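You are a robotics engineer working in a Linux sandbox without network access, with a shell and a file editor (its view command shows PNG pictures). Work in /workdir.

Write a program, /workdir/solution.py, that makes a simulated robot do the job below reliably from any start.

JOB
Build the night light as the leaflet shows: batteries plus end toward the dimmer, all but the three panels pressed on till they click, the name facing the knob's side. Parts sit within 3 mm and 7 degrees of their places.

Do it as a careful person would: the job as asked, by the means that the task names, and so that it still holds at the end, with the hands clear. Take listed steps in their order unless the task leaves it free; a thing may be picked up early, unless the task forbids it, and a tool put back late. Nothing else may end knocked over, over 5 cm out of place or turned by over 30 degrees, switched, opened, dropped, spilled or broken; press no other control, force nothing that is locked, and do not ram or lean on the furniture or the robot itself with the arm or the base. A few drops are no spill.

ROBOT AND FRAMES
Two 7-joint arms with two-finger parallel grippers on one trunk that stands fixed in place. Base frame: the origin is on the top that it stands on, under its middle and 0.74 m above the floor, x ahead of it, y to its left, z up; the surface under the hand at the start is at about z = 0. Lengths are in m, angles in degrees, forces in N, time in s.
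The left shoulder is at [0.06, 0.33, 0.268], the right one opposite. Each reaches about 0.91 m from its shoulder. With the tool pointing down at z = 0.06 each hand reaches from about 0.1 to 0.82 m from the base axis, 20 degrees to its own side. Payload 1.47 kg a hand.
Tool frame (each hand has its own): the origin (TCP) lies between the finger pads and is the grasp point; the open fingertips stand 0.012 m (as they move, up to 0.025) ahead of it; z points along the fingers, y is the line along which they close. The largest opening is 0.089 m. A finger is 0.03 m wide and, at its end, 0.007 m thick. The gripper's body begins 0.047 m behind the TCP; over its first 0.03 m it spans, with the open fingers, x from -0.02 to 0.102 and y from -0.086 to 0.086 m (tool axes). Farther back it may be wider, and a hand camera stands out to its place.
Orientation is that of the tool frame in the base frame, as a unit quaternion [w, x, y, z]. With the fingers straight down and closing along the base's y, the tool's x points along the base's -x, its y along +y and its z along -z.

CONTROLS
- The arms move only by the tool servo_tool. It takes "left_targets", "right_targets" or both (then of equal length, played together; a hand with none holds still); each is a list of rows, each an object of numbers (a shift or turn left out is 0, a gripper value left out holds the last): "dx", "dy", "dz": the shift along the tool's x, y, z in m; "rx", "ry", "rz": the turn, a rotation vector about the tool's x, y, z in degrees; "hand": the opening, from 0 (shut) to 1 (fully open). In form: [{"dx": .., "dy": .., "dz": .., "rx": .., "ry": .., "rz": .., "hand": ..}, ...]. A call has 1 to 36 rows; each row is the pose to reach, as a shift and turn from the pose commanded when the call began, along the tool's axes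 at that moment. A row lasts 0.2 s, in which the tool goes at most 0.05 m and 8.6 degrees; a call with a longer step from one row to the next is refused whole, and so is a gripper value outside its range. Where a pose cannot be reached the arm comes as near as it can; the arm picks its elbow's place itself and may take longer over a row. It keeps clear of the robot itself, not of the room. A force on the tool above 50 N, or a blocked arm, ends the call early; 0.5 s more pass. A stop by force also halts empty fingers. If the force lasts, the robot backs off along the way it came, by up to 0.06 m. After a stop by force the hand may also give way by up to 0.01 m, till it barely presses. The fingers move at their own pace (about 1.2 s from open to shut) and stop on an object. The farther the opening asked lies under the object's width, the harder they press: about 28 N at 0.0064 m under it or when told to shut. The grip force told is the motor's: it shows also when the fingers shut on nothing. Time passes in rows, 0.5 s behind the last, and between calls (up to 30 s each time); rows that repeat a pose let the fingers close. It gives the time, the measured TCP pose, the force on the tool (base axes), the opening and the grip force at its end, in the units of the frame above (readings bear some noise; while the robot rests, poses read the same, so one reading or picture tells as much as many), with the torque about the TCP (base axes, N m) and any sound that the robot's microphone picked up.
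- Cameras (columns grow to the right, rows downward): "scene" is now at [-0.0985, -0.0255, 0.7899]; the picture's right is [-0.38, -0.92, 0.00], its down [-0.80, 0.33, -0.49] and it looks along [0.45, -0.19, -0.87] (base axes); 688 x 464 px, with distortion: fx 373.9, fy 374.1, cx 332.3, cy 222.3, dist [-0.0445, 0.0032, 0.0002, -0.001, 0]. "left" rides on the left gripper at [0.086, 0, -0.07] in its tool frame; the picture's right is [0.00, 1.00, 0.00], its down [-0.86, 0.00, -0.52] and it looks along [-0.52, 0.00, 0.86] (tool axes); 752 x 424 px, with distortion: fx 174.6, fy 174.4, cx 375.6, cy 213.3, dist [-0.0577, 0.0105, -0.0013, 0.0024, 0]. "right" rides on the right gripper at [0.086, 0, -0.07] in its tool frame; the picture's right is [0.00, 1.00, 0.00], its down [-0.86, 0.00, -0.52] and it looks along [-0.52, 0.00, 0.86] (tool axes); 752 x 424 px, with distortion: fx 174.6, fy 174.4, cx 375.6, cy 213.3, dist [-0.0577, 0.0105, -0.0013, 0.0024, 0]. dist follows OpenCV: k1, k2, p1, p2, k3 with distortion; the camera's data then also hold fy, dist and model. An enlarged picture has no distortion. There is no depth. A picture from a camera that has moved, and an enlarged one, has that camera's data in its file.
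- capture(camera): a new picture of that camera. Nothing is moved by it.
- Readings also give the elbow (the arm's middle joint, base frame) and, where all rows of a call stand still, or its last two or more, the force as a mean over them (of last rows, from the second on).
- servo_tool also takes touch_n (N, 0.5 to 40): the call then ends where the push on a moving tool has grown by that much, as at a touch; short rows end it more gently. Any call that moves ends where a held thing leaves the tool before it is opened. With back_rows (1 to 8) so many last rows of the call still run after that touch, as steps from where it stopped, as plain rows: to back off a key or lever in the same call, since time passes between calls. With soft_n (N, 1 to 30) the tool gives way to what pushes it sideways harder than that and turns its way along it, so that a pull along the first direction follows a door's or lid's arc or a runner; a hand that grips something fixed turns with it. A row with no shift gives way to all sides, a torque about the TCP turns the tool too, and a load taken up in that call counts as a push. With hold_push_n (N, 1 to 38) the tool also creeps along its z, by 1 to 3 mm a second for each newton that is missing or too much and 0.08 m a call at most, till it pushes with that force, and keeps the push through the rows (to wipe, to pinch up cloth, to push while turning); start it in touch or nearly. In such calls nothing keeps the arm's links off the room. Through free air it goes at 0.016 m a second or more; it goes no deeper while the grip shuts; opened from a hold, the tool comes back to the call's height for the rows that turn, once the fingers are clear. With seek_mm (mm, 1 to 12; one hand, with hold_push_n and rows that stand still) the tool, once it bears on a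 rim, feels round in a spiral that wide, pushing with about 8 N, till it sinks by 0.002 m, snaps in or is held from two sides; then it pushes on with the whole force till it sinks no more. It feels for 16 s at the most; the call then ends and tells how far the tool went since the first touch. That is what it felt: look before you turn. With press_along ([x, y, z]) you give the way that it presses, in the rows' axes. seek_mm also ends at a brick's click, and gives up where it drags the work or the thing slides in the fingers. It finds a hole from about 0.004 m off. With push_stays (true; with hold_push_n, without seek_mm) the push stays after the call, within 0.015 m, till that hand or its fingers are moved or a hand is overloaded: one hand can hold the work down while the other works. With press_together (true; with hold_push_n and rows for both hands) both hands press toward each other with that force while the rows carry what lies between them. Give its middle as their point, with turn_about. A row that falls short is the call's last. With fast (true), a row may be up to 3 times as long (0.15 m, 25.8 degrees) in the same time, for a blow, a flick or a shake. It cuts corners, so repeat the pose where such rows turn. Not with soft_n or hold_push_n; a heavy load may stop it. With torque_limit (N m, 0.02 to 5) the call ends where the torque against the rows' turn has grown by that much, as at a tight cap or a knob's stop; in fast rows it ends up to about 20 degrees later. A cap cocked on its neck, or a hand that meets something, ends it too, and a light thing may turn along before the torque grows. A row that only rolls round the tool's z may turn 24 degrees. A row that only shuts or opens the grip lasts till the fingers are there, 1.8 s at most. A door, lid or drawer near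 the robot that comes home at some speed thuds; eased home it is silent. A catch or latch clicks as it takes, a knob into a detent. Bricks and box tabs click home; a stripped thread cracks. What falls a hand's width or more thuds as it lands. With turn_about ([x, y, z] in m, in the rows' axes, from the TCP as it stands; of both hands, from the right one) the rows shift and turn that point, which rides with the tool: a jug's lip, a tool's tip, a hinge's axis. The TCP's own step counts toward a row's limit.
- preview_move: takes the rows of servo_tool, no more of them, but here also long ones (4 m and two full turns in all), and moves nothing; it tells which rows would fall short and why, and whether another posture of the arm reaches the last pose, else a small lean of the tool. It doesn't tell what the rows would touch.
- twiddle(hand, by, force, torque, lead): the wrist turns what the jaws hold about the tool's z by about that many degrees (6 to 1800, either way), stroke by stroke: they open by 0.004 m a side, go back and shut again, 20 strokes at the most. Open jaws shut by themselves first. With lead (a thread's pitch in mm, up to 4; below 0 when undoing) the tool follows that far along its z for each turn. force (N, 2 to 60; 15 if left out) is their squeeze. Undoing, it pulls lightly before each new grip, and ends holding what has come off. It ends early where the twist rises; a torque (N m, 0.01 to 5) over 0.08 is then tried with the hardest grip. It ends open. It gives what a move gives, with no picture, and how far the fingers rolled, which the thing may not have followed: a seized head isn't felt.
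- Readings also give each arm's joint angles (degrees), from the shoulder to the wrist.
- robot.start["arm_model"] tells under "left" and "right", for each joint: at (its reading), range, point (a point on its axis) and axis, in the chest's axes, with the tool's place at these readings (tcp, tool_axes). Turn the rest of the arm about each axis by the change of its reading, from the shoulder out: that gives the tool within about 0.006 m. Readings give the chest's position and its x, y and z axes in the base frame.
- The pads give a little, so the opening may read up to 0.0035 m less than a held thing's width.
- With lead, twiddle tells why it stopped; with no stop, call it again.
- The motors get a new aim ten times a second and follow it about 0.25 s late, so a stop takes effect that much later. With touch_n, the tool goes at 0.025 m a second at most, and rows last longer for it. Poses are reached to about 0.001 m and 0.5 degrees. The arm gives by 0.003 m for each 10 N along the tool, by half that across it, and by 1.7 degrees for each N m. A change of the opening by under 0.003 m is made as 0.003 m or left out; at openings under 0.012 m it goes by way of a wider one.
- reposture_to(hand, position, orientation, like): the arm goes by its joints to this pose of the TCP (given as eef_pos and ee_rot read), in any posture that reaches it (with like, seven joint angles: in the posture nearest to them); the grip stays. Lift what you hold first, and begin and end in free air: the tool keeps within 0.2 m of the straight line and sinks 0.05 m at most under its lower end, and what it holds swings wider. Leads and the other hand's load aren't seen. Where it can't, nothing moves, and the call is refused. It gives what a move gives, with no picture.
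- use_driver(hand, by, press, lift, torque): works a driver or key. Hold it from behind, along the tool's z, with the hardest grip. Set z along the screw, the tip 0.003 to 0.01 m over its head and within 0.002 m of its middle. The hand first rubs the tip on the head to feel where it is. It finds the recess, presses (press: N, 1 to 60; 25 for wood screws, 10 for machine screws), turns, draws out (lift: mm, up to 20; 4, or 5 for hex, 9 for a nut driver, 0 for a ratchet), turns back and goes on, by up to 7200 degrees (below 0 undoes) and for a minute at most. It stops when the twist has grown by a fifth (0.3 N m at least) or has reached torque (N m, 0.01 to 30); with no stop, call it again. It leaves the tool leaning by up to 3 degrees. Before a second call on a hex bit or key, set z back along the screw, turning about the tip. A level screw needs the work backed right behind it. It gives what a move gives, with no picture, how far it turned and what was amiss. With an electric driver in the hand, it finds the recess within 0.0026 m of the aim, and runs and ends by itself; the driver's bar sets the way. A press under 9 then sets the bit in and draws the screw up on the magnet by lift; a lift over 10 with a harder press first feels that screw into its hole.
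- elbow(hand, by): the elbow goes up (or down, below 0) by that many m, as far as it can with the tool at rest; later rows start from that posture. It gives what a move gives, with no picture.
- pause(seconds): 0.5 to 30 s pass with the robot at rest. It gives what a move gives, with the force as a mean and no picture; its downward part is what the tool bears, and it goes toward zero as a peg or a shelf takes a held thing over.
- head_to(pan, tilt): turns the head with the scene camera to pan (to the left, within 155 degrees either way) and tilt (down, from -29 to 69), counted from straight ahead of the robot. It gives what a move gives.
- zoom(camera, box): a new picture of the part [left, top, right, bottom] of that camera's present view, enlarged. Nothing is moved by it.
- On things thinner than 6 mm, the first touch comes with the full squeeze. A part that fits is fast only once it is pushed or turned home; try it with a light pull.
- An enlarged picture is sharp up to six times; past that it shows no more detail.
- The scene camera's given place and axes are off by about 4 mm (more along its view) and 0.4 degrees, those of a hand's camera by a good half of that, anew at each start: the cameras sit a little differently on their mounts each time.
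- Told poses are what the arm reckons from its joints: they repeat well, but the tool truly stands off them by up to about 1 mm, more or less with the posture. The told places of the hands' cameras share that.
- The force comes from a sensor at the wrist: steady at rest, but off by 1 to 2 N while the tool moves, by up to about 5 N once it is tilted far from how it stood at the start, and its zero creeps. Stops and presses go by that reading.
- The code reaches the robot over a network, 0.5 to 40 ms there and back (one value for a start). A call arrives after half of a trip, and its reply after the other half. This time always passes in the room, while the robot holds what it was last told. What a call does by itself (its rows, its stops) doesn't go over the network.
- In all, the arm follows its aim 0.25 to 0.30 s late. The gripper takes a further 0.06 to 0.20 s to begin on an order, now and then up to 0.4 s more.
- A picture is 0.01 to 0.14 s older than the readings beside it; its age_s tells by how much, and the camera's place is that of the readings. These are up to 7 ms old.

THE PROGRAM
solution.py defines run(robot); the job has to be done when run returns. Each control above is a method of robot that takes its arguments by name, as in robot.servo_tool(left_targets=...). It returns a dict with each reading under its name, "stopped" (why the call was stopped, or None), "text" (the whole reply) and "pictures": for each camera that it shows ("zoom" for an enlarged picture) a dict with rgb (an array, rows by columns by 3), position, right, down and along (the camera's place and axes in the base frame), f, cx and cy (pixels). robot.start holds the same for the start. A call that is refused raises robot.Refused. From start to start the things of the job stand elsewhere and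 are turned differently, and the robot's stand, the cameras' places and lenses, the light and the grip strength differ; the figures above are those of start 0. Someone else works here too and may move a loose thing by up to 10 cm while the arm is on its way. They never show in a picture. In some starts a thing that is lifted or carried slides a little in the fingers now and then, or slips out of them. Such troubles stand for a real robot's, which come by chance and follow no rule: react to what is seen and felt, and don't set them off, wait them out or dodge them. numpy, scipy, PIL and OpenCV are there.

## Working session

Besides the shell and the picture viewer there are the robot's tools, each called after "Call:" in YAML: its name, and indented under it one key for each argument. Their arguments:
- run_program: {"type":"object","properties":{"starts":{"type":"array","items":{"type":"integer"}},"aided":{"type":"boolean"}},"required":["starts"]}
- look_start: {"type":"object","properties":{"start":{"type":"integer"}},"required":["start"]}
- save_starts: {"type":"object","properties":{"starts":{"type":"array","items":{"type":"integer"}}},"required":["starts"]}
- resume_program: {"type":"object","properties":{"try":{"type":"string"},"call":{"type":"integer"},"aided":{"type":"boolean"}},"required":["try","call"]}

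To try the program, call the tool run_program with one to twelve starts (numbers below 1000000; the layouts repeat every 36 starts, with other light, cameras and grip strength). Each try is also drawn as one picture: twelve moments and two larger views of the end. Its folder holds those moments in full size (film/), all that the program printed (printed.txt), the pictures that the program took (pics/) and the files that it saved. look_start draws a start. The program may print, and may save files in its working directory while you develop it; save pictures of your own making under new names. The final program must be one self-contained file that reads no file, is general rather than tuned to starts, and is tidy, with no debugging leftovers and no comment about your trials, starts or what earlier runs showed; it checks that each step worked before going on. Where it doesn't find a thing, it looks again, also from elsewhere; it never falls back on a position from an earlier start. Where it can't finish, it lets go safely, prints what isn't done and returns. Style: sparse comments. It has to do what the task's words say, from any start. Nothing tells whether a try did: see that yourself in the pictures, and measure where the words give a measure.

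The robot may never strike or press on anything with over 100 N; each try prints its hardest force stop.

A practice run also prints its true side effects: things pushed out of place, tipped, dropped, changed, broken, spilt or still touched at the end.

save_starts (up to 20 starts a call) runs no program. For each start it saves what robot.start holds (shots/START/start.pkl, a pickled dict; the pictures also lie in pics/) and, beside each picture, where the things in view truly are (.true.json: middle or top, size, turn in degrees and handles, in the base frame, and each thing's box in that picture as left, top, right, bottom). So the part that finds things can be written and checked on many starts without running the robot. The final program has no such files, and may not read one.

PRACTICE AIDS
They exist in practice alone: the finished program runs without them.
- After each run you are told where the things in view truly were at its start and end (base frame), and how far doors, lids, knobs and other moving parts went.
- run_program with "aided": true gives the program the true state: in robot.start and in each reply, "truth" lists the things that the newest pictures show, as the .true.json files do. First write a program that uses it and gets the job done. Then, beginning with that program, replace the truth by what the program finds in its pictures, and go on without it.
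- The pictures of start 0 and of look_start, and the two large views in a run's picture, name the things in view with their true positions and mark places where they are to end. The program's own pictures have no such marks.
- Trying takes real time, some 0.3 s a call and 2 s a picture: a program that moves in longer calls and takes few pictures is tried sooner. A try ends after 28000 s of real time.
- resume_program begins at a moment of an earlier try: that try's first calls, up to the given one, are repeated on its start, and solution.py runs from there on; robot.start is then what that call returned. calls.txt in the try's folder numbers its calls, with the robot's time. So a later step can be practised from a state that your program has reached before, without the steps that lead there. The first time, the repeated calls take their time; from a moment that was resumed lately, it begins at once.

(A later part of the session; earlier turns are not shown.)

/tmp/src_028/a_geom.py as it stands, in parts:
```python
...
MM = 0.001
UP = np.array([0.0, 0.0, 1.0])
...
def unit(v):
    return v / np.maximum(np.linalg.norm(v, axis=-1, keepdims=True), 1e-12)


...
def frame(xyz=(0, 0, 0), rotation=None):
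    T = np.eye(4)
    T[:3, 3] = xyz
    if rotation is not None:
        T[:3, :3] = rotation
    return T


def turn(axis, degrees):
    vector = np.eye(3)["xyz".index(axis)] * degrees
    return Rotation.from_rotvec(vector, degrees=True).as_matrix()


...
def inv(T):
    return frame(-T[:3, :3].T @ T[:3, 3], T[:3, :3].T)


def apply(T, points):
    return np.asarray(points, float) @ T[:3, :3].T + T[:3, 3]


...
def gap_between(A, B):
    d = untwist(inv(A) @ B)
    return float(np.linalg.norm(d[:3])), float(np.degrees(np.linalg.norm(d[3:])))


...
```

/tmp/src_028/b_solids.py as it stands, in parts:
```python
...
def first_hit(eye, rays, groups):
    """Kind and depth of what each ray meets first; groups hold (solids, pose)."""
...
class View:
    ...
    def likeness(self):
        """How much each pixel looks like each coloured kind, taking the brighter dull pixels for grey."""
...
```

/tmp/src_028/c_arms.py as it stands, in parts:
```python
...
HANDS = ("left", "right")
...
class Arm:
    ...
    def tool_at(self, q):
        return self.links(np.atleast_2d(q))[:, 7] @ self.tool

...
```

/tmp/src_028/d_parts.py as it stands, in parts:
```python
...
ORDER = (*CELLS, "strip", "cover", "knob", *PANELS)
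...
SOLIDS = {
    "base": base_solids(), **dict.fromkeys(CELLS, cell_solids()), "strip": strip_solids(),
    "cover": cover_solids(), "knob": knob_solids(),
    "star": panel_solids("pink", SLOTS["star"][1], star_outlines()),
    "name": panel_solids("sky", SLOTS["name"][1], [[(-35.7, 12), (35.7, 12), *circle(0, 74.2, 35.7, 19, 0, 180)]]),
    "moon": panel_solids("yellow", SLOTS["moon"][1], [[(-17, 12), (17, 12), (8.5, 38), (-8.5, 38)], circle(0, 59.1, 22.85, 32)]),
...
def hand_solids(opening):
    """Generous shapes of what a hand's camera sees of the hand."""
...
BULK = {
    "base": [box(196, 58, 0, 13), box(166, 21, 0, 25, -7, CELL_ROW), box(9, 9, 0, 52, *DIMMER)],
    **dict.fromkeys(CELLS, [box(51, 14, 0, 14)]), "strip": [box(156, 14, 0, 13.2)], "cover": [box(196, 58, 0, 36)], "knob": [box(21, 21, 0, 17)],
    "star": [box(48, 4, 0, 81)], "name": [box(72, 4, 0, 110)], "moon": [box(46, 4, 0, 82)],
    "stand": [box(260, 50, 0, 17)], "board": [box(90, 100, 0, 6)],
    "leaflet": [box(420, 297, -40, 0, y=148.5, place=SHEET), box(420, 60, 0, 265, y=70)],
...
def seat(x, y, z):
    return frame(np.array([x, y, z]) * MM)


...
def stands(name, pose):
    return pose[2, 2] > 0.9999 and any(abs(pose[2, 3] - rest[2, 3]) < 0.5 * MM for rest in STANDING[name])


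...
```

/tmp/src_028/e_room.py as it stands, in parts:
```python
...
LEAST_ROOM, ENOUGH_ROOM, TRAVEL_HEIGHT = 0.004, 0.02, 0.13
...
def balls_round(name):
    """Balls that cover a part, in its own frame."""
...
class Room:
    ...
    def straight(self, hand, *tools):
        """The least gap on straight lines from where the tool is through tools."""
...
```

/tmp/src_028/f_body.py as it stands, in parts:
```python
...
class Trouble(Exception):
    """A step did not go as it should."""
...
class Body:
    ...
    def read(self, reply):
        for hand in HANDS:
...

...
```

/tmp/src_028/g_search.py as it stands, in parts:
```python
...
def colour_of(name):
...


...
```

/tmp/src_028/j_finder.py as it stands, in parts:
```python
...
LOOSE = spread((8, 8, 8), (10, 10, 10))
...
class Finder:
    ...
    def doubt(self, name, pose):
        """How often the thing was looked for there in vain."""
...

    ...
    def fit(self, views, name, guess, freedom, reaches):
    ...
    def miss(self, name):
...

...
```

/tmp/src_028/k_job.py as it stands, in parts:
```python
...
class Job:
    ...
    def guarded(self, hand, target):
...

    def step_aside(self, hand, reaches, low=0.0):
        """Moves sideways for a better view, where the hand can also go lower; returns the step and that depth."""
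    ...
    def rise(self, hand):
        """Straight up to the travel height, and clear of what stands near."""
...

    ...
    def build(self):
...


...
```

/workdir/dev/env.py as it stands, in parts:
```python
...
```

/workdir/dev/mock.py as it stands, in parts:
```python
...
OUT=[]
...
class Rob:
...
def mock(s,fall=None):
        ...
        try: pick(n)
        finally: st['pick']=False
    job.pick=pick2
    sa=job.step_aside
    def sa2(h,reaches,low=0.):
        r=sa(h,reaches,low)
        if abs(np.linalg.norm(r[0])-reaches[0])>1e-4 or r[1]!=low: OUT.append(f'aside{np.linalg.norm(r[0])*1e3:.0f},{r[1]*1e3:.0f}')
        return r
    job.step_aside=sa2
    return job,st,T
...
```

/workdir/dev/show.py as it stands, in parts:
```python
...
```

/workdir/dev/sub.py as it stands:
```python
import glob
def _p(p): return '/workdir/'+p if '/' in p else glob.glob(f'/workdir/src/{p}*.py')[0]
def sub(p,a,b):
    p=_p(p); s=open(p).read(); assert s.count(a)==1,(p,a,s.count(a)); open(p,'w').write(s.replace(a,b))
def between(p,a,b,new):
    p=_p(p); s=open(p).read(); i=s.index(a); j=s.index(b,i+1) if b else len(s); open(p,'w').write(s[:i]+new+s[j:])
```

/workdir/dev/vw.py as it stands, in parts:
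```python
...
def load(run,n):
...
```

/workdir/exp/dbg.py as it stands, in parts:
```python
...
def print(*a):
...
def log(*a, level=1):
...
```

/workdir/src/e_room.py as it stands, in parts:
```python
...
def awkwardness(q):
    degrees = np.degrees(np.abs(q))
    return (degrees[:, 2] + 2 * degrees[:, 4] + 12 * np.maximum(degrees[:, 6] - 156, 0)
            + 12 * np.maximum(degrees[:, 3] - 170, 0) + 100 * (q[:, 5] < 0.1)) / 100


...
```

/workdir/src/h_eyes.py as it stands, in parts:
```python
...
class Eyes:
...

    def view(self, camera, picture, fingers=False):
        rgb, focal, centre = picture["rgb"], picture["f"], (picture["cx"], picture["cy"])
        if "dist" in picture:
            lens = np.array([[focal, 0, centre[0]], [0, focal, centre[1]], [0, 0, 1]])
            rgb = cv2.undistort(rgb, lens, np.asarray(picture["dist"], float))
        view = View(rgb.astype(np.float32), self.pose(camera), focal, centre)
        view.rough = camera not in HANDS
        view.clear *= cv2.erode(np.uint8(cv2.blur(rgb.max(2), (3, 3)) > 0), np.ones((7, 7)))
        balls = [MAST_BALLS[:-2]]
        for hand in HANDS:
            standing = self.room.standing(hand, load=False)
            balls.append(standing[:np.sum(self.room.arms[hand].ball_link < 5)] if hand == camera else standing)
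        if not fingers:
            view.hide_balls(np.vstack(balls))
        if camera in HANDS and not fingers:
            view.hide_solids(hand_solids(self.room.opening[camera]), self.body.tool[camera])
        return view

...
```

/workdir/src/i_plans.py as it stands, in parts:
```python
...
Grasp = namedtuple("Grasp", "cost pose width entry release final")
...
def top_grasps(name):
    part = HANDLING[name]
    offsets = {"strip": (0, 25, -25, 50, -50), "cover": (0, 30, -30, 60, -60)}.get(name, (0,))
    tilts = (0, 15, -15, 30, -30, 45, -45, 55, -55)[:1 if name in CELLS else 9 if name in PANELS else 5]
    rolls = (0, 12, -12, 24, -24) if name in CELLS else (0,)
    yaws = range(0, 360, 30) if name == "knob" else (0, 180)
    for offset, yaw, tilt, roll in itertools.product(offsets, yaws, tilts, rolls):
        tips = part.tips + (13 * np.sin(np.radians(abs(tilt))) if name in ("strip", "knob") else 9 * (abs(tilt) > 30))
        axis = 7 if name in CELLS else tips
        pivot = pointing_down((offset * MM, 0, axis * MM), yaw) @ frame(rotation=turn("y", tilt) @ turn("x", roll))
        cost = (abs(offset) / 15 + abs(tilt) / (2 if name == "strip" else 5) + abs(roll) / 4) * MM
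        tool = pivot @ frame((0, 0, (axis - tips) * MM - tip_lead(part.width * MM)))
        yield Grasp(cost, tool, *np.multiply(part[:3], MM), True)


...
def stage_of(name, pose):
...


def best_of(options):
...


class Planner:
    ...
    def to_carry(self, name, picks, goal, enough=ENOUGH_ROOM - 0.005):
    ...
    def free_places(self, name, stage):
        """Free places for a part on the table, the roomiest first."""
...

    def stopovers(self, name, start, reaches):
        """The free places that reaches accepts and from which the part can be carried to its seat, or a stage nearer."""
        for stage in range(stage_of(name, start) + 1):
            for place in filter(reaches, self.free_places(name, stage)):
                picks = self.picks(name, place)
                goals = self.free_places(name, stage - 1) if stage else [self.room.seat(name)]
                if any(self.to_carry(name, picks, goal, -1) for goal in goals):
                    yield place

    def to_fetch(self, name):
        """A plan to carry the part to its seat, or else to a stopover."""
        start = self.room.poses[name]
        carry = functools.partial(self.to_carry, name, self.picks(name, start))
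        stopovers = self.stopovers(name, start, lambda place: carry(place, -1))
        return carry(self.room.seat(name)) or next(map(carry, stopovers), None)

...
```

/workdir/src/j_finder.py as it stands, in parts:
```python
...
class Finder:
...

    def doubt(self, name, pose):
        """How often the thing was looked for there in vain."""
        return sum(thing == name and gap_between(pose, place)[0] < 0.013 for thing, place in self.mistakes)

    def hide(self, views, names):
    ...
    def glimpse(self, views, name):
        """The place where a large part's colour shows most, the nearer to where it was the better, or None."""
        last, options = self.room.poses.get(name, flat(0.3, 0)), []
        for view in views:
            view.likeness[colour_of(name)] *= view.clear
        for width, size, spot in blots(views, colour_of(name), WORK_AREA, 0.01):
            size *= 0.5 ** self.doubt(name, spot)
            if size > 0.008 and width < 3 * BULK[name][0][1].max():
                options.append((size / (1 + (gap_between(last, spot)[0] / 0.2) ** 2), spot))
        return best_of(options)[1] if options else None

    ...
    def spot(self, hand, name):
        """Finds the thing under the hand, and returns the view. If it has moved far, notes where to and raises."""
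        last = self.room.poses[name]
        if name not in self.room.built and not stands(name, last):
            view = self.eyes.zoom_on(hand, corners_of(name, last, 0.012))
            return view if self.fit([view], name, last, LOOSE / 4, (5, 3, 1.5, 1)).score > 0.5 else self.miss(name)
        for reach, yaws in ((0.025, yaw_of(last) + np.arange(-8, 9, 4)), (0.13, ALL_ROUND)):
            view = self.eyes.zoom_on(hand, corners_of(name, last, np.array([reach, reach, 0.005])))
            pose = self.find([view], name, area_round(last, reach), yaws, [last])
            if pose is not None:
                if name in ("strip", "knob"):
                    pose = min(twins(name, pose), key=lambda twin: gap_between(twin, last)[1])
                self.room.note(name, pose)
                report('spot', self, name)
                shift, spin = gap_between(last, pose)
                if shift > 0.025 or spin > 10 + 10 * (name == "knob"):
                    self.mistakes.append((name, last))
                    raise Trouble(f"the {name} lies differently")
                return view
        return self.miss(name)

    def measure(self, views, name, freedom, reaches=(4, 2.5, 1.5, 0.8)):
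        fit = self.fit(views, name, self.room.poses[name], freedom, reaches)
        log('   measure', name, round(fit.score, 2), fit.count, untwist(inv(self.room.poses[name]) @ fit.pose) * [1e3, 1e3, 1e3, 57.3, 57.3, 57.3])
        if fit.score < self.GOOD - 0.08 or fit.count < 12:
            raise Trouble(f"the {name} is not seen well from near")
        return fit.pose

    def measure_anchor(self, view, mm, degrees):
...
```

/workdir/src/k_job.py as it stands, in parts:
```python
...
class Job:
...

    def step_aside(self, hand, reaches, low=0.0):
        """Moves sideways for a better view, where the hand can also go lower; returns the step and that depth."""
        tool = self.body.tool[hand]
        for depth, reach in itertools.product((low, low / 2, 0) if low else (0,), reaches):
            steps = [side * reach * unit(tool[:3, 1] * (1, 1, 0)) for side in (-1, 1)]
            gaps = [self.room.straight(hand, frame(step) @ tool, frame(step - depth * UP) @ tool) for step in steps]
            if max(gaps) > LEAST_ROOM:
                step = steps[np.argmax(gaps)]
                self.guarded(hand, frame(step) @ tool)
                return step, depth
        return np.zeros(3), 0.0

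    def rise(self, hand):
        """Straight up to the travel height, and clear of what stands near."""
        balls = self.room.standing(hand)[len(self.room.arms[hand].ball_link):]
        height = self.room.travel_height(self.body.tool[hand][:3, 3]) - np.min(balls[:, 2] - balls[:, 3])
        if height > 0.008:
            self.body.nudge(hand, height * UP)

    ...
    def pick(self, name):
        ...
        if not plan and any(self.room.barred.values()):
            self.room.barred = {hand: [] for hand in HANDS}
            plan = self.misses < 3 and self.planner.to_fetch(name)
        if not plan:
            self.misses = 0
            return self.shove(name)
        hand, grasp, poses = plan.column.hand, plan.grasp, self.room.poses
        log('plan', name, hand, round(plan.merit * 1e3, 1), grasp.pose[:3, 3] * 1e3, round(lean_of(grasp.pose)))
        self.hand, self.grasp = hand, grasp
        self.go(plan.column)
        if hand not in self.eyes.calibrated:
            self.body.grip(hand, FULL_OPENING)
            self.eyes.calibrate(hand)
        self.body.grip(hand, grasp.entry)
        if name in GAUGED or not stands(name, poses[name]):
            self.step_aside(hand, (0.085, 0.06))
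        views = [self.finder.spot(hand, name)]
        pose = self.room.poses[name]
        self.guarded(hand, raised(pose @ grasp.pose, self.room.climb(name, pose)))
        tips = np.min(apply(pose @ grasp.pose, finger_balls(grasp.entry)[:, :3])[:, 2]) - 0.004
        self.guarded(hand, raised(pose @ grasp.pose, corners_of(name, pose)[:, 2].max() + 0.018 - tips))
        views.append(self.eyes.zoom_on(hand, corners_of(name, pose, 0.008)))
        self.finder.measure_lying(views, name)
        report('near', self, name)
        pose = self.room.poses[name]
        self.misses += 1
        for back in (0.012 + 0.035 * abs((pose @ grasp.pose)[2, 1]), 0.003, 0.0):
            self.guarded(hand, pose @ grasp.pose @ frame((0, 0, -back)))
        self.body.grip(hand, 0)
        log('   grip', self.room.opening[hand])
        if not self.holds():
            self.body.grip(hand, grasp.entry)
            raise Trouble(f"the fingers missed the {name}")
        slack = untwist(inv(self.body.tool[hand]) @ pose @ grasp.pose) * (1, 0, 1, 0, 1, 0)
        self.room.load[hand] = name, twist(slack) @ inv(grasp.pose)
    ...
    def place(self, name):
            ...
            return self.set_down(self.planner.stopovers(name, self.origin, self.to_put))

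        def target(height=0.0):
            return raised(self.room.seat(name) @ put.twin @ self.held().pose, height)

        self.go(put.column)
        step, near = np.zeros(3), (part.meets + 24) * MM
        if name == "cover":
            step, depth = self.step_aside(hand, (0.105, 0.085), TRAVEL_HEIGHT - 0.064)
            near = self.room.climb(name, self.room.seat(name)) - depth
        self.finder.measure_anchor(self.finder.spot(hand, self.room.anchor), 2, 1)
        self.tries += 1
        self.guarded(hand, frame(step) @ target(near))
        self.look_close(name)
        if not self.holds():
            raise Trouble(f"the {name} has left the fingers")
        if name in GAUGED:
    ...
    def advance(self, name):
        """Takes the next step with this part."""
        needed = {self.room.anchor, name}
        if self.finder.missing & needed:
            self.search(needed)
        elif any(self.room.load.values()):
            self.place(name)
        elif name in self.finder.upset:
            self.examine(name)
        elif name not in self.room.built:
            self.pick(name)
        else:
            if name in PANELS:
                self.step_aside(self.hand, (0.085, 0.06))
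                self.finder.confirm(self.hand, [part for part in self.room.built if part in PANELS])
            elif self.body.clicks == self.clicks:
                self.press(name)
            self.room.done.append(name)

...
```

View /workdir/pics/m.png

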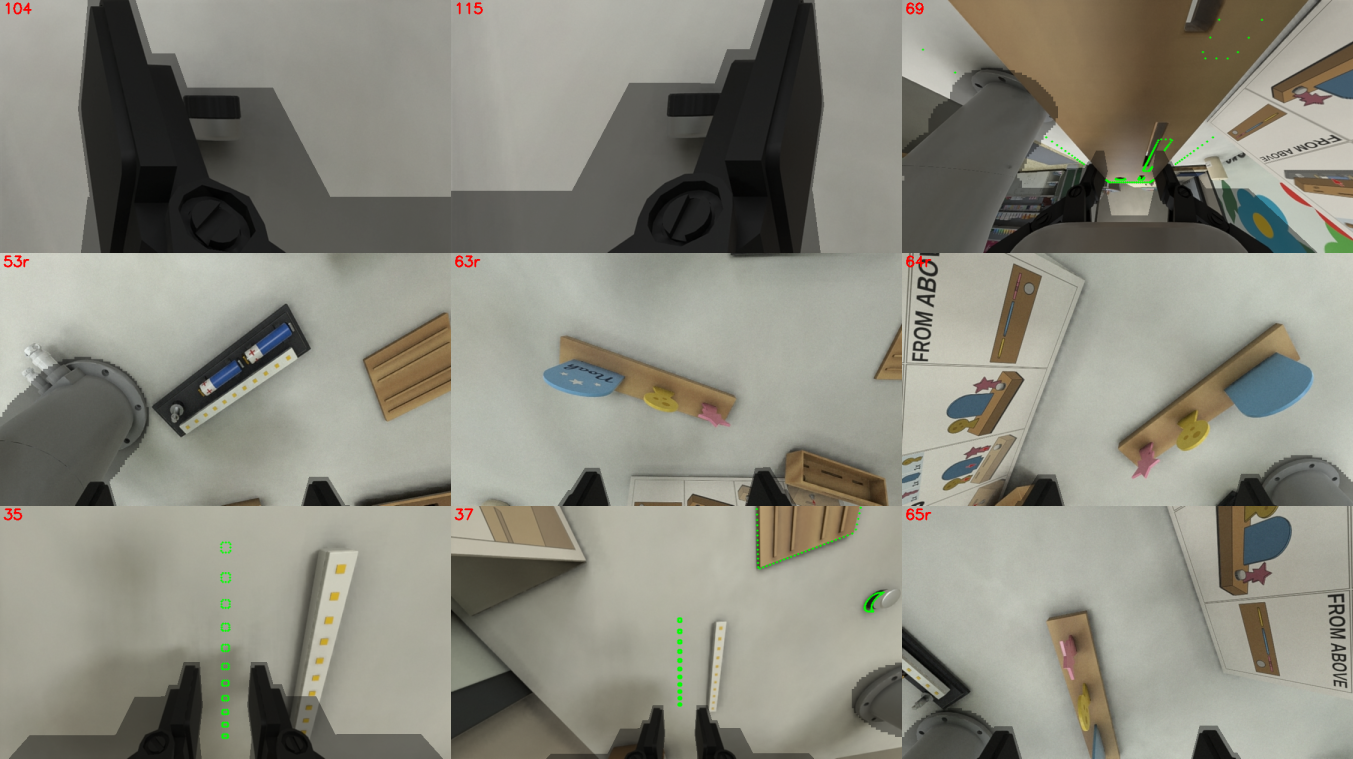

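```bash
cd /workdir/dev; export OMP_NUM_THREADS=1; python3 show.py 028_start10 'DROP cover' 52 'aim error|right way' | cut -c1-150; grep REFUSED ../runs/028_start10/log.txt | cut -c1-330
```

```text
[354/52] DROP cover [0.1 -0.4 0.0] 15
[357/52] PRINT Trouble: left the tool.
[370/55] recognise cover 16 ['0.9/519/z36/tnan', '0.9/516/z36/t180', '0.8/515/z36/t180', '0.8/515/z0/t0', '0.8/514/z36/t180']
[370/55] made cover [154.8 -504. 0. ] -31.3 err [1. 1.8 0. ] -0.3 tilt 0
[370/55] plan cover right 13.5 [30. 0. 39.3] 0
[376/56] recognise cover 9 ['0.9/323/z0/t0']
[376/56] spot cover [154. -504.3 0. ] -31.3 err [0.5 1.1 0. ] -0.3 tilt 0
[380/57] measure cover 0.98 644 [-0.03 0.09 -1.12 0.28 0.02 -0.03]
[380/57] measure cover 0.98 643 [-0. 0. -1.12 0.28 0.02 0. ]
[380/57] near cover [154. -504.2 0. ] -31.4 err [0.5 1.2 0. ] -0.4 tilt 0
[384/57] grip 0.081
[388/58] load cover 0.96/68 [3.61 -0.06 0.23 0.01 -0.84 -0.2 ]
[388/58] load cover [151.4 -502.4 135.8] -31.2 err [-2.4 0.4 -1.2] -0.2 tilt 0
[388/58] set down cover 0 [0.3 0.1 0.]
[389/58] HEARD thud
[389/58] STOPPED reposture_to stopped (right hand): the held thing left the tool; the commanded pose is n {'right': array([0.3, -0.4, 0.2])}
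[389/58] PRINT Trouble: stopped (right hand): the held thing left the tool; the commanded pose is now the measured one.
[401/61] recognise cover 16 ['0.9/443/z9/t5', '0.9/442/z9/t5', '0.9/442/z45/t175']
[401/61] made cover [230.2 -489.8 8.7] -6.1 err [-0.5 0.3 -0.3] -0.1 tilt 5
[401/61] plan cover right 14.4 [30. 0. 39.3] 0
[411/63] measure cover 0.96 593 [-0. -0.2 -1.24 0.32 -0.2 -0.05]
[411/63] near cover [230.3 -490.1 7.5] -6.2 err [-0.4 0. -1.6] -0.2 tilt 5
[415/63] grip 0.081
[419/64] load cover 0.94/62 [-0.01 -0.07 0.01 0.13 0.16 -0.04]
[419/64] load cover [230.6 -489.5 143.3] -5.8 err [-0.1 0.5 -0.8] 0.2 tilt 5
[432/64] down [0.7 0. -1.2] [0.6 0.2 1.5] 3
[433/64] down [0.1 -0.2 -1.3] [1.7 0.2 4.1] 3
[433/64] rests at -1.3 4.1
[437/64] plan cover right -5.6 [49.3 0. 36.4] 30
[444/65] recognise cover 9 ['1.0/238/z0/t0']
[444/65] spot cover [200.3 99.6 0.] 29.9 err [0. -0.5 0.] -0.1 tilt 0
[448/66] measure cover 1.0 487 [0.06 -0.19 -1. -0.15 0.06 0.02]
[448/66] measure cover 1.0 487 [-0. -0. -0.99 -0.15 0.06 0. ]
[448/66] near cover [200.4 99.4 0.] 30.0 err [0.1 -0.7 0.] -0.0 tilt 0
[452/66] grip 0.081
[456/67] load cover 0.97/74 [-0.15 -0.06 0.02 0.13 -0.24 0.04]
[456/67] load cover [200.3 99.3 136.6] 29.7 err [0.3 0. -0.4] -0.3 tilt 0
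[464/68] recognise base 1 []
[465/69] recognise base 1 []
[465/69] PRINT Trouble: the base is not where it seemed to be.
[479/76] recognise base 4 ['0.9/508/z0/t0', '0.7/384/z0/t0']
[479/76] stock base [210.4 -260.3 0.] -101.8 err [-4. 5.7] 0.2 tilt 0
[480/77] load cover 0.89/58 [0.62 -0.06 2.2 0.04 -4.02 -0.09]
[480/77] load cover [240.2 -72.4 613.7] -124.9 err [1.3 -0.6 -2.] 0.1 tilt 25
[487/78] recognise base 1 []
[488/79] recognise base 1 []
[488/79] PRINT Trouble: the base is not where it seemed to be.
[501/86] recognise base 4 []
[506/87] recognise base 4 ['0.7/152/z0/t0']
[506/87] stock base [205.6 -250.3 0.] -101.7 err [-12.8 -1.] 0.3 tilt 0
[507/88] load cover 0.91/60 [1.54 0. 0.04 -0.05 -1.94 0. ]
[507/88] load cover [240.7 -71.4 612.2] -124.9 err [0.5 -0.2 -1.3] 0.1 tilt 23
[746/133] REFUSED reposture_to right [ -13. -106.  -33.  172.   -0.   57.    7.] {'left': array([ 89.,  10.,   2.,  40.,  -0., 130.,   0.]), 'right': array([-18., -81.,  15., 171.,  15.,  90.,  44.])} reposture_to was refused: it found no way there; nothing moved
[748/133] REFUSED reposture_to right [ -13. -106.  -33.  172.   -0.   57.    7.] {'left': array([ 89.,  10.,   2.,  40.,  -0., 130.,   0.]), 'right': array([-16., -93.,  -9., 171.,   8.,  74.,  25.])} reposture_to was refused: it found no way there; nothing moved
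[750/133] REFUSED reposture_to right [ -13. -106.  -33.  172.   -0.   57.    7.] {'left': array([ 89.,  10.,   2.,  40.,  -0., 130.,   0.]), 'right': array([-16., -99., -20., 172.,   6.,  66.,  14.])} reposture_to was refused: it found no way there; nothing moved
```

```bash
cd /workdir/dev; export OMP_NUM_THREADS=1
cat > t_high.py <<'EOF'
from mock import *
def hi(s):
    OUT.clear(); job,st,T=mock(s); c0=job.body.call; R=job.room; H={}; D={}
    def call(control,**k):
        q0={h:R.posture[h].copy() for h in HANDS}; r=c0(control,**k)
        for h in HANDS:
            if R.load[h]:
                P=R.arms[h].tool_at(np.linspace(q0[h],R.posture[h],8))[:,:3,3]; n=R.load[h][0]; H[n]=max(H.get(n,0),P[:,2].max()); D[n]=D.get(n,0)+np.linalg.norm(np.diff(P,axis=0),axis=1).sum()
        return r
    job.body.call=call; job.build()
    return s,[(round(H.get(n,0)*100),round(D.get(n,0)*100)) for n in ORDER],[o for o in OUT if '<' in o]
if __name__=='__main__':
    A=Pool(2).map(hi,list(map(int,sys.argv[1:])) or range(36))
    for s,l,o in A:
        if max(h for h,d in l)>30 or o: print(s,' '.join(f'{n[:2]}{h}/{d}' for n,(h,d) in zip(ORDER,l) if h>30),o)
    print(np.mean([l for _,l,_ in A],0).round().T)
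EOF
time python3 t_high.py
```

```text
1 co33/98 []
7 co61/155 []
10 co42/243 kn48/163 []
12 co61/148 kn46/145 []
23 st36/92 []
24 co47/135 []
25 na35/74 []
29 co61/168 []
[[17. 17. 19. 26. 20. 22. 22. 29.]
 [48. 48. 54. 91. 61. 48. 54. 68.]]
real	2m50.305s
user	5m11.211s
sys	0m0.720s
```

```bash
cd /workdir/runs; python3 - <<'EOF'
import glob,re
for R in sorted(glob.glob('0[12]*')):
    try: L=open(R+'/log.txt').read().split('\n')
    except: continue
    last=''
    for i,l in enumerate(L):
        if '] plan' in l: last=' '.join(l.split()[2:4]); c0=int(re.match(r'\[(\d+)',l)[1])
        if ' grip' in l and re.match(r'\[(\d+)',l): c0=int(re.match(r'\[(\d+)',l)[1])
        if 'STOPPED' in l and 'left the tool' in l:
            print(R,last,'+%d'%(int(re.match(r'\[(\d+)',l)[1])-c0),l.split()[2],re.findall(r'array\((.*?)\)',l))
EOF
```

```text
018_start3 second battery +6 stopped []
019_start3 moon right +2 stopped []
021_start10 strip left +1 servo_tool ['[ 0.43, -0.33,  0.05]']
021_start10 cover right +7 reposture_to ['[0.41, 0.05, 0.29]']
022_start12 cover right +2 servo_tool ['[ 0.31, -0.14,  0.18]']
022_start12 moon right +11 servo_tool ['[ 0.39, -0.11,  0.15]']
024_start22 cover left +15 servo_tool ['[ 0.25, -0.14,  0.1 ]']
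025_start10 strip left +1 servo_tool ['[ 0.43, -0.33,  0.05]']
025_start10 knob left +49 servo_tool ['[ 0.18, -0.32,  0.09]']
025_start12 strip left +1 servo_tool ['[0.43, 0.15, 0.05]']
025_start26 strip left +5 reposture_to ['[0.33, 0.28, 0.18]']
025_start3 second battery +2 servo_tool ['[0.13, 0.04, 0.05]']
025_start3 cover left +2 servo_tool ['[ 0.33, -0.31,  0.1 ]']
025_start3 cover left +2 servo_tool ['[ 0.33, -0.31,  0.18]']
027_start32 strip left +3 reposture_to ['[0.4 , 0.05, 0.39]']
027_start6 cover right +2 servo_tool ['[ 0.22, -0.43,  0.18]']
028_start10 cover right +5 reposture_to ['[ 0.31, -0.48,  0.21]']
```

```bash
cd /workdir/dev; export OMP_NUM_THREADS=1
cat > /tmp/e5.py <<'EOF'
from sub import *
sub('h_', "    def view(self", '''    def sight(self, hand, tool, points):
        """The share of those points that the hand's camera would see past the hand and its load."""
        camera, load = tool @ self.mount[hand], self.room.load[hand]
        groups = [(hand_solids(self.room.opening[hand]), tool), *([(SOLIDS[load[0]][:1], tool @ load[1])] if load else [])]
        local = apply(inv(camera), points)
        framed = np.all(np.abs(local[:, :2]) < local[:, 2:] * (1.7, 1.1), 1)
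        return np.mean(framed & np.isinf(first_hit(camera[:3, 3], unit(points - camera[:3, 3]), groups)[1]))

    def view(self''')
between('k_', "    def step_aside(", "    def rise(", '''    def step_aside(self, hand, name, reaches=(0.085, 0.06), low=0.0):
        """Moves sideways for a better view of a thing, where the hand can also go lower; returns the step and that depth."""
        tool, points = self.body.tool[hand], apply(self.room.poses[name], balls_round(name)[:, :3])
        options = [(self.eyes.sight(hand, tool, points) / 2 - 0.2, np.zeros(3), 0.0)]
        for depth, reach, yaw in itertools.product({low, low / 2, 0.0}, reaches, range(0, 360, 45)):
            step = reach * turn("z", yaw) @ unit(tool[:3, 1] * (1, 1, 0))
            stops = [frame(step) @ tool, frame(step - depth * UP) @ tool]
            sight, gap = min(self.eyes.sight(hand, stop, points) for stop in stops), self.room.straight(hand, *stops)
            cost = 0.2 * np.sin(np.radians(yaw)) ** 2 + 3 * abs(reach - reaches[0]) + 3 * (low - depth)
            options.append(gap > LEAST_ROOM and (min(sight, 0.7) + 2 * min(gap, ENOUGH_ROOM) - cost, step, depth))
        _, step, depth = best_of(options)
        if step.any():
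            self.guarded(hand, frame(step) @ tool)
        return step, depth

''')
sub('k_', "            self.step_aside(hand, (0.085, 0.06))", "            self.step_aside(hand, name)")
sub('k_', "self.step_aside(hand, (0.105, 0.085), TRAVEL_HEIGHT - 0.064)", 'self.step_aside(hand, "base", (0.105, 0.085, 0.13), TRAVEL_HEIGHT - 0.064)')
sub('k_', "self.step_aside(self.hand, (0.085, 0.06))", "self.step_aside(self.hand, name)")
sub('k_', "        self.misses += 1\n", "")
sub('k_', "        self.hand, self.grasp = hand, grasp\n", "        self.hand, self.grasp, self.misses = hand, grasp, self.misses + 1\n")
sub('e_', "+ 100 * (q[:, 5] < 0.1)) / 100", "+ 6 * np.maximum(-np.degrees(q[:, 1]) - 60, 0) + 100 * (q[:, 5] < 0.1)) / 100")
sub('i_', """        yield Grasp(cost, tool, *np.multiply(part[:3], MM), True)
""", """        # A camera that comes close over the cover would see nothing of the base.
        blind = name == "cover" and np.all(np.abs(apply(tool, (0.086, 0, -0.07))) < (0.13, 1, 0.07))
        yield Grasp(cost, tool, *np.multiply(part[:3], MM), not blind)
""")
between('i_', "    def stopovers(", "    def to_fetch(", '''    def stopovers(self, name, start, reaches):
        """The free places that reaches accepts and from which the part can be carried to its seat, or a stage nearer."""
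        direct = filter(reaches, self.free_places(name, 0))
        for _ in range(8):
            plans = [(self.to_carry(name, self.picks(name, place), self.room.seat(name)), place) for place in itertools.islice(direct, 6)]
            yield from (place for _, place in sorted(((-plan.merit, place) for plan, place in plans if plan), key=lambda pair: pair[0]))
        for stage in range(1, stage_of(name, start) + 1):
            for place in filter(reaches, self.free_places(name, stage)):
                picks = self.picks(name, place)
                if any(self.to_carry(name, picks, goal, -1) for goal in self.free_places(name, stage - 1)):
                    yield place

''')
sub('j_', '''    def doubt(self, name, pose):
        """How often the thing was looked for there in vain."""
        return sum(thing == name and gap_between(pose, place)[0] < 0.013 for thing, place in self.mistakes)
''', '''    def doubt(self, name, pose, reach=0.013):
        """How often the thing was looked for there in vain."""
        return sum(thing == name and gap_between(pose, place)[0] < reach for thing, place in self.mistakes)
''')
sub('j_', "view.likeness[colour_of(name)] *= view.clear", "view.likeness[colour_of(name)] *= cv2.erode(view.clear, np.ones((13, 13)))")
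sub('j_', """            size *= 0.5 ** self.doubt(name, spot)
            if size > 0.008 and width < 3 * BULK[name][0][1].max():
                options.append((size / (1 + (gap_between(last, spot)[0] / 0.2) ** 2), spot))
""", """            size *= 0.4 ** self.doubt(name, spot, 0.07)
            if size > 0.007 and width < 3 * BULK[name][0][1].max():
                options.append((size / (1 + (gap_between(last, spot)[0] / 0.3) ** 2), spot))
""")
sub('j_', """            return view if self.fit([view], name, last, LOOSE / 4, (5, 3, 1.5, 1)).score > 0.5 else self.miss(name)
""", """            fit = self.fit([view], name, last, LOOSE / 4, (5, 3, 1.5, 1))
            if fit.score < 0.5 and fit.total > 12:
                self.upset.add(name)
                raise Trouble(f"the {name} lies differently")
            return view
""")
sub('j_', """        if fit.score < self.GOOD - 0.08 or fit.count < 12:
""", """        if fit.score < self.GOOD - 0.08 or fit.count < 12:
            if name not in self.room.built and not stands(name, self.room.poses[name]):
                self.upset.add(name)
""")
between('dev/mock.py', "    def sa2(", "    job.step_aside=sa2", """    def sa2(h,name,reaches=(.085,.06),low=0.):
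        T0=B.tool[h]; r=sa(h,name,reaches,low); v=job.eyes.sight(h,B.tool[h],apply(R.poses[name],balls_round(name)[:,:3]))
        if abs(abs(r[0]@T0[:3,1])-reaches[0])>1e-3 or r[1]!=low or v<.5: OUT.append(f'aside{abs(r[0]@T0[:3,1])*1e3:.0f}/{np.linalg.norm(r[0])*1e3:.0f},{r[1]*1e3:.0f},v{v:.1f}')
        return r
""")
EOF
PYTHONPATH=. python3 /tmp/e5.py; time timeout 560 python3 mock.py | sed 's/ [a-z][a-z]:[lr]\(1[3-9]\|20\)\b/ ./g'
```

```text
 0 . . . co:r12 . . . . | 8 gap 10 calls 228 7s
 1 . . . co:r2/t30 kn:l12/t15 . . . | 8 gap 10 calls 217 7s
 2 . . . . aside105/105,33,v0.8 . . mo:r10/t15 . | 8 gap 10 calls 214 7s
 3 fi:r3/t12 . st:r4/t15 . . . . . | 8 gap 8 calls 227 9s
 4 . . . ./t15 . . . . | 8 gap 10 calls 217 5s
 5 . . . . . . . . | 8 gap 10 calls 222 8s
 6 . . . ./t15 aside130/130,66,v0.7 . . . . | 8 gap 10 calls 214 9s
 7 fi:l5/t12 . . co:r6/t30 aside105/105,33,v0.7 . . . . | 8 gap 10 calls 220 9s
 8 . . . . . . . . | 8 gap 10 calls 215 8s
 9 . . . co:r12/t15 aside130/130,66,v0.7 . . . . | 8 gap 10 calls 214 7s
10 . . . co:r12/t15 down0 co:r11/t15 aside130/130,66,v0.8 kn:r9/t30 st:l12/t30 . . | 8 gap 7 calls 260 26s
11 . . . . aside105/105,33,v0.8 . . . . | 8 gap 10 calls 219 6s
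12 . . . co:r2/t15 aside130/130,66,v0.8 kn:r8/t30 st:r12/t15 . . | 8 gap 8 calls 228 17s
13 . . . . kn:r-7/t30 . . . | 8 gap 5 calls 241 8s
14 . se:r10 . . . . . . | 8 gap 10 calls 213 8s
15 . . . . . . . . | 8 gap 10 calls 219 8s
16 . . . co:l10/t15 . . . . | 8 gap 10 calls 218 6s
17 . . . co:r11/t15 aside130/130,66,v0.7 . . . . | 8 gap 10 calls 225 9s
18 . . . . . . . . | 8 gap 10 calls 220 10s
19 . . st:l10 . . . . . | 8 gap 10 calls 210 6s
20 . . . . . . . . | 8 gap 10 calls 215 8s
21 . . . co:r12/t15 aside130/130,66,v0.7 . . . . | 8 gap 10 calls 222 9s
22 . . . co:r10/t15 . . . . | 8 gap 7 calls 221 10s
23 . . st:r4 . aside105/105,33,v0.8 . . . . | 8 gap -28 calls 236 10s
24 . . . co:r9/t15 aside130/130,66,v0.8 . . . . | 8 gap 10 calls 209 8s
25 . . . . . . . . | 8 gap 10 calls 207 8s
26 . . . . . . . . | 8 gap 10 calls 219 7s
27 . . . . kn:r11/t15 aside60/85,0,v1.0 . . . | 8 gap 10 calls 233 10s
28 . . . . . . . . | 8 gap 10 calls 217 7s
29 . . . ./t15 aside130/130,66,v0.7 . . . . | 8 gap 10 calls 229 10s
30 fi:r11/t12 . . . . . . . | 8 gap 10 calls 222 8s
31 . . . . . . . . | 8 gap 10 calls 215 10s
32 . . . . . . . ./t15 | 8 gap 9 calls 218 9s
33 . . . . . . . . | 8 gap 10 calls 217 8s
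34 . . . . . . . . | 8 gap 10 calls 209 11s
35 . . . ./t15 aside130/130,66,v0.7 . . . . | 8 gap 10 calls 211 9s
real	2m45.694s
user	5m22.012s
sys	0m0.687s
```

```bash
cd /workdir && ls && wc -l src/*.py
```

```text
dev
exp
pics
runs
shots
solution.py
src
start0
    84 src/a_geom.py
   283 src/b_solids.py
   121 src/c_arms.py
   176 src/d_parts.py
   282 src/e_room.py
   107 src/f_body.py
   158 src/g_search.py
    83 src/h_eyes.py
   203 src/i_plans.py
   326 src/j_finder.py
   432 src/k_job.py
  2255 total
```

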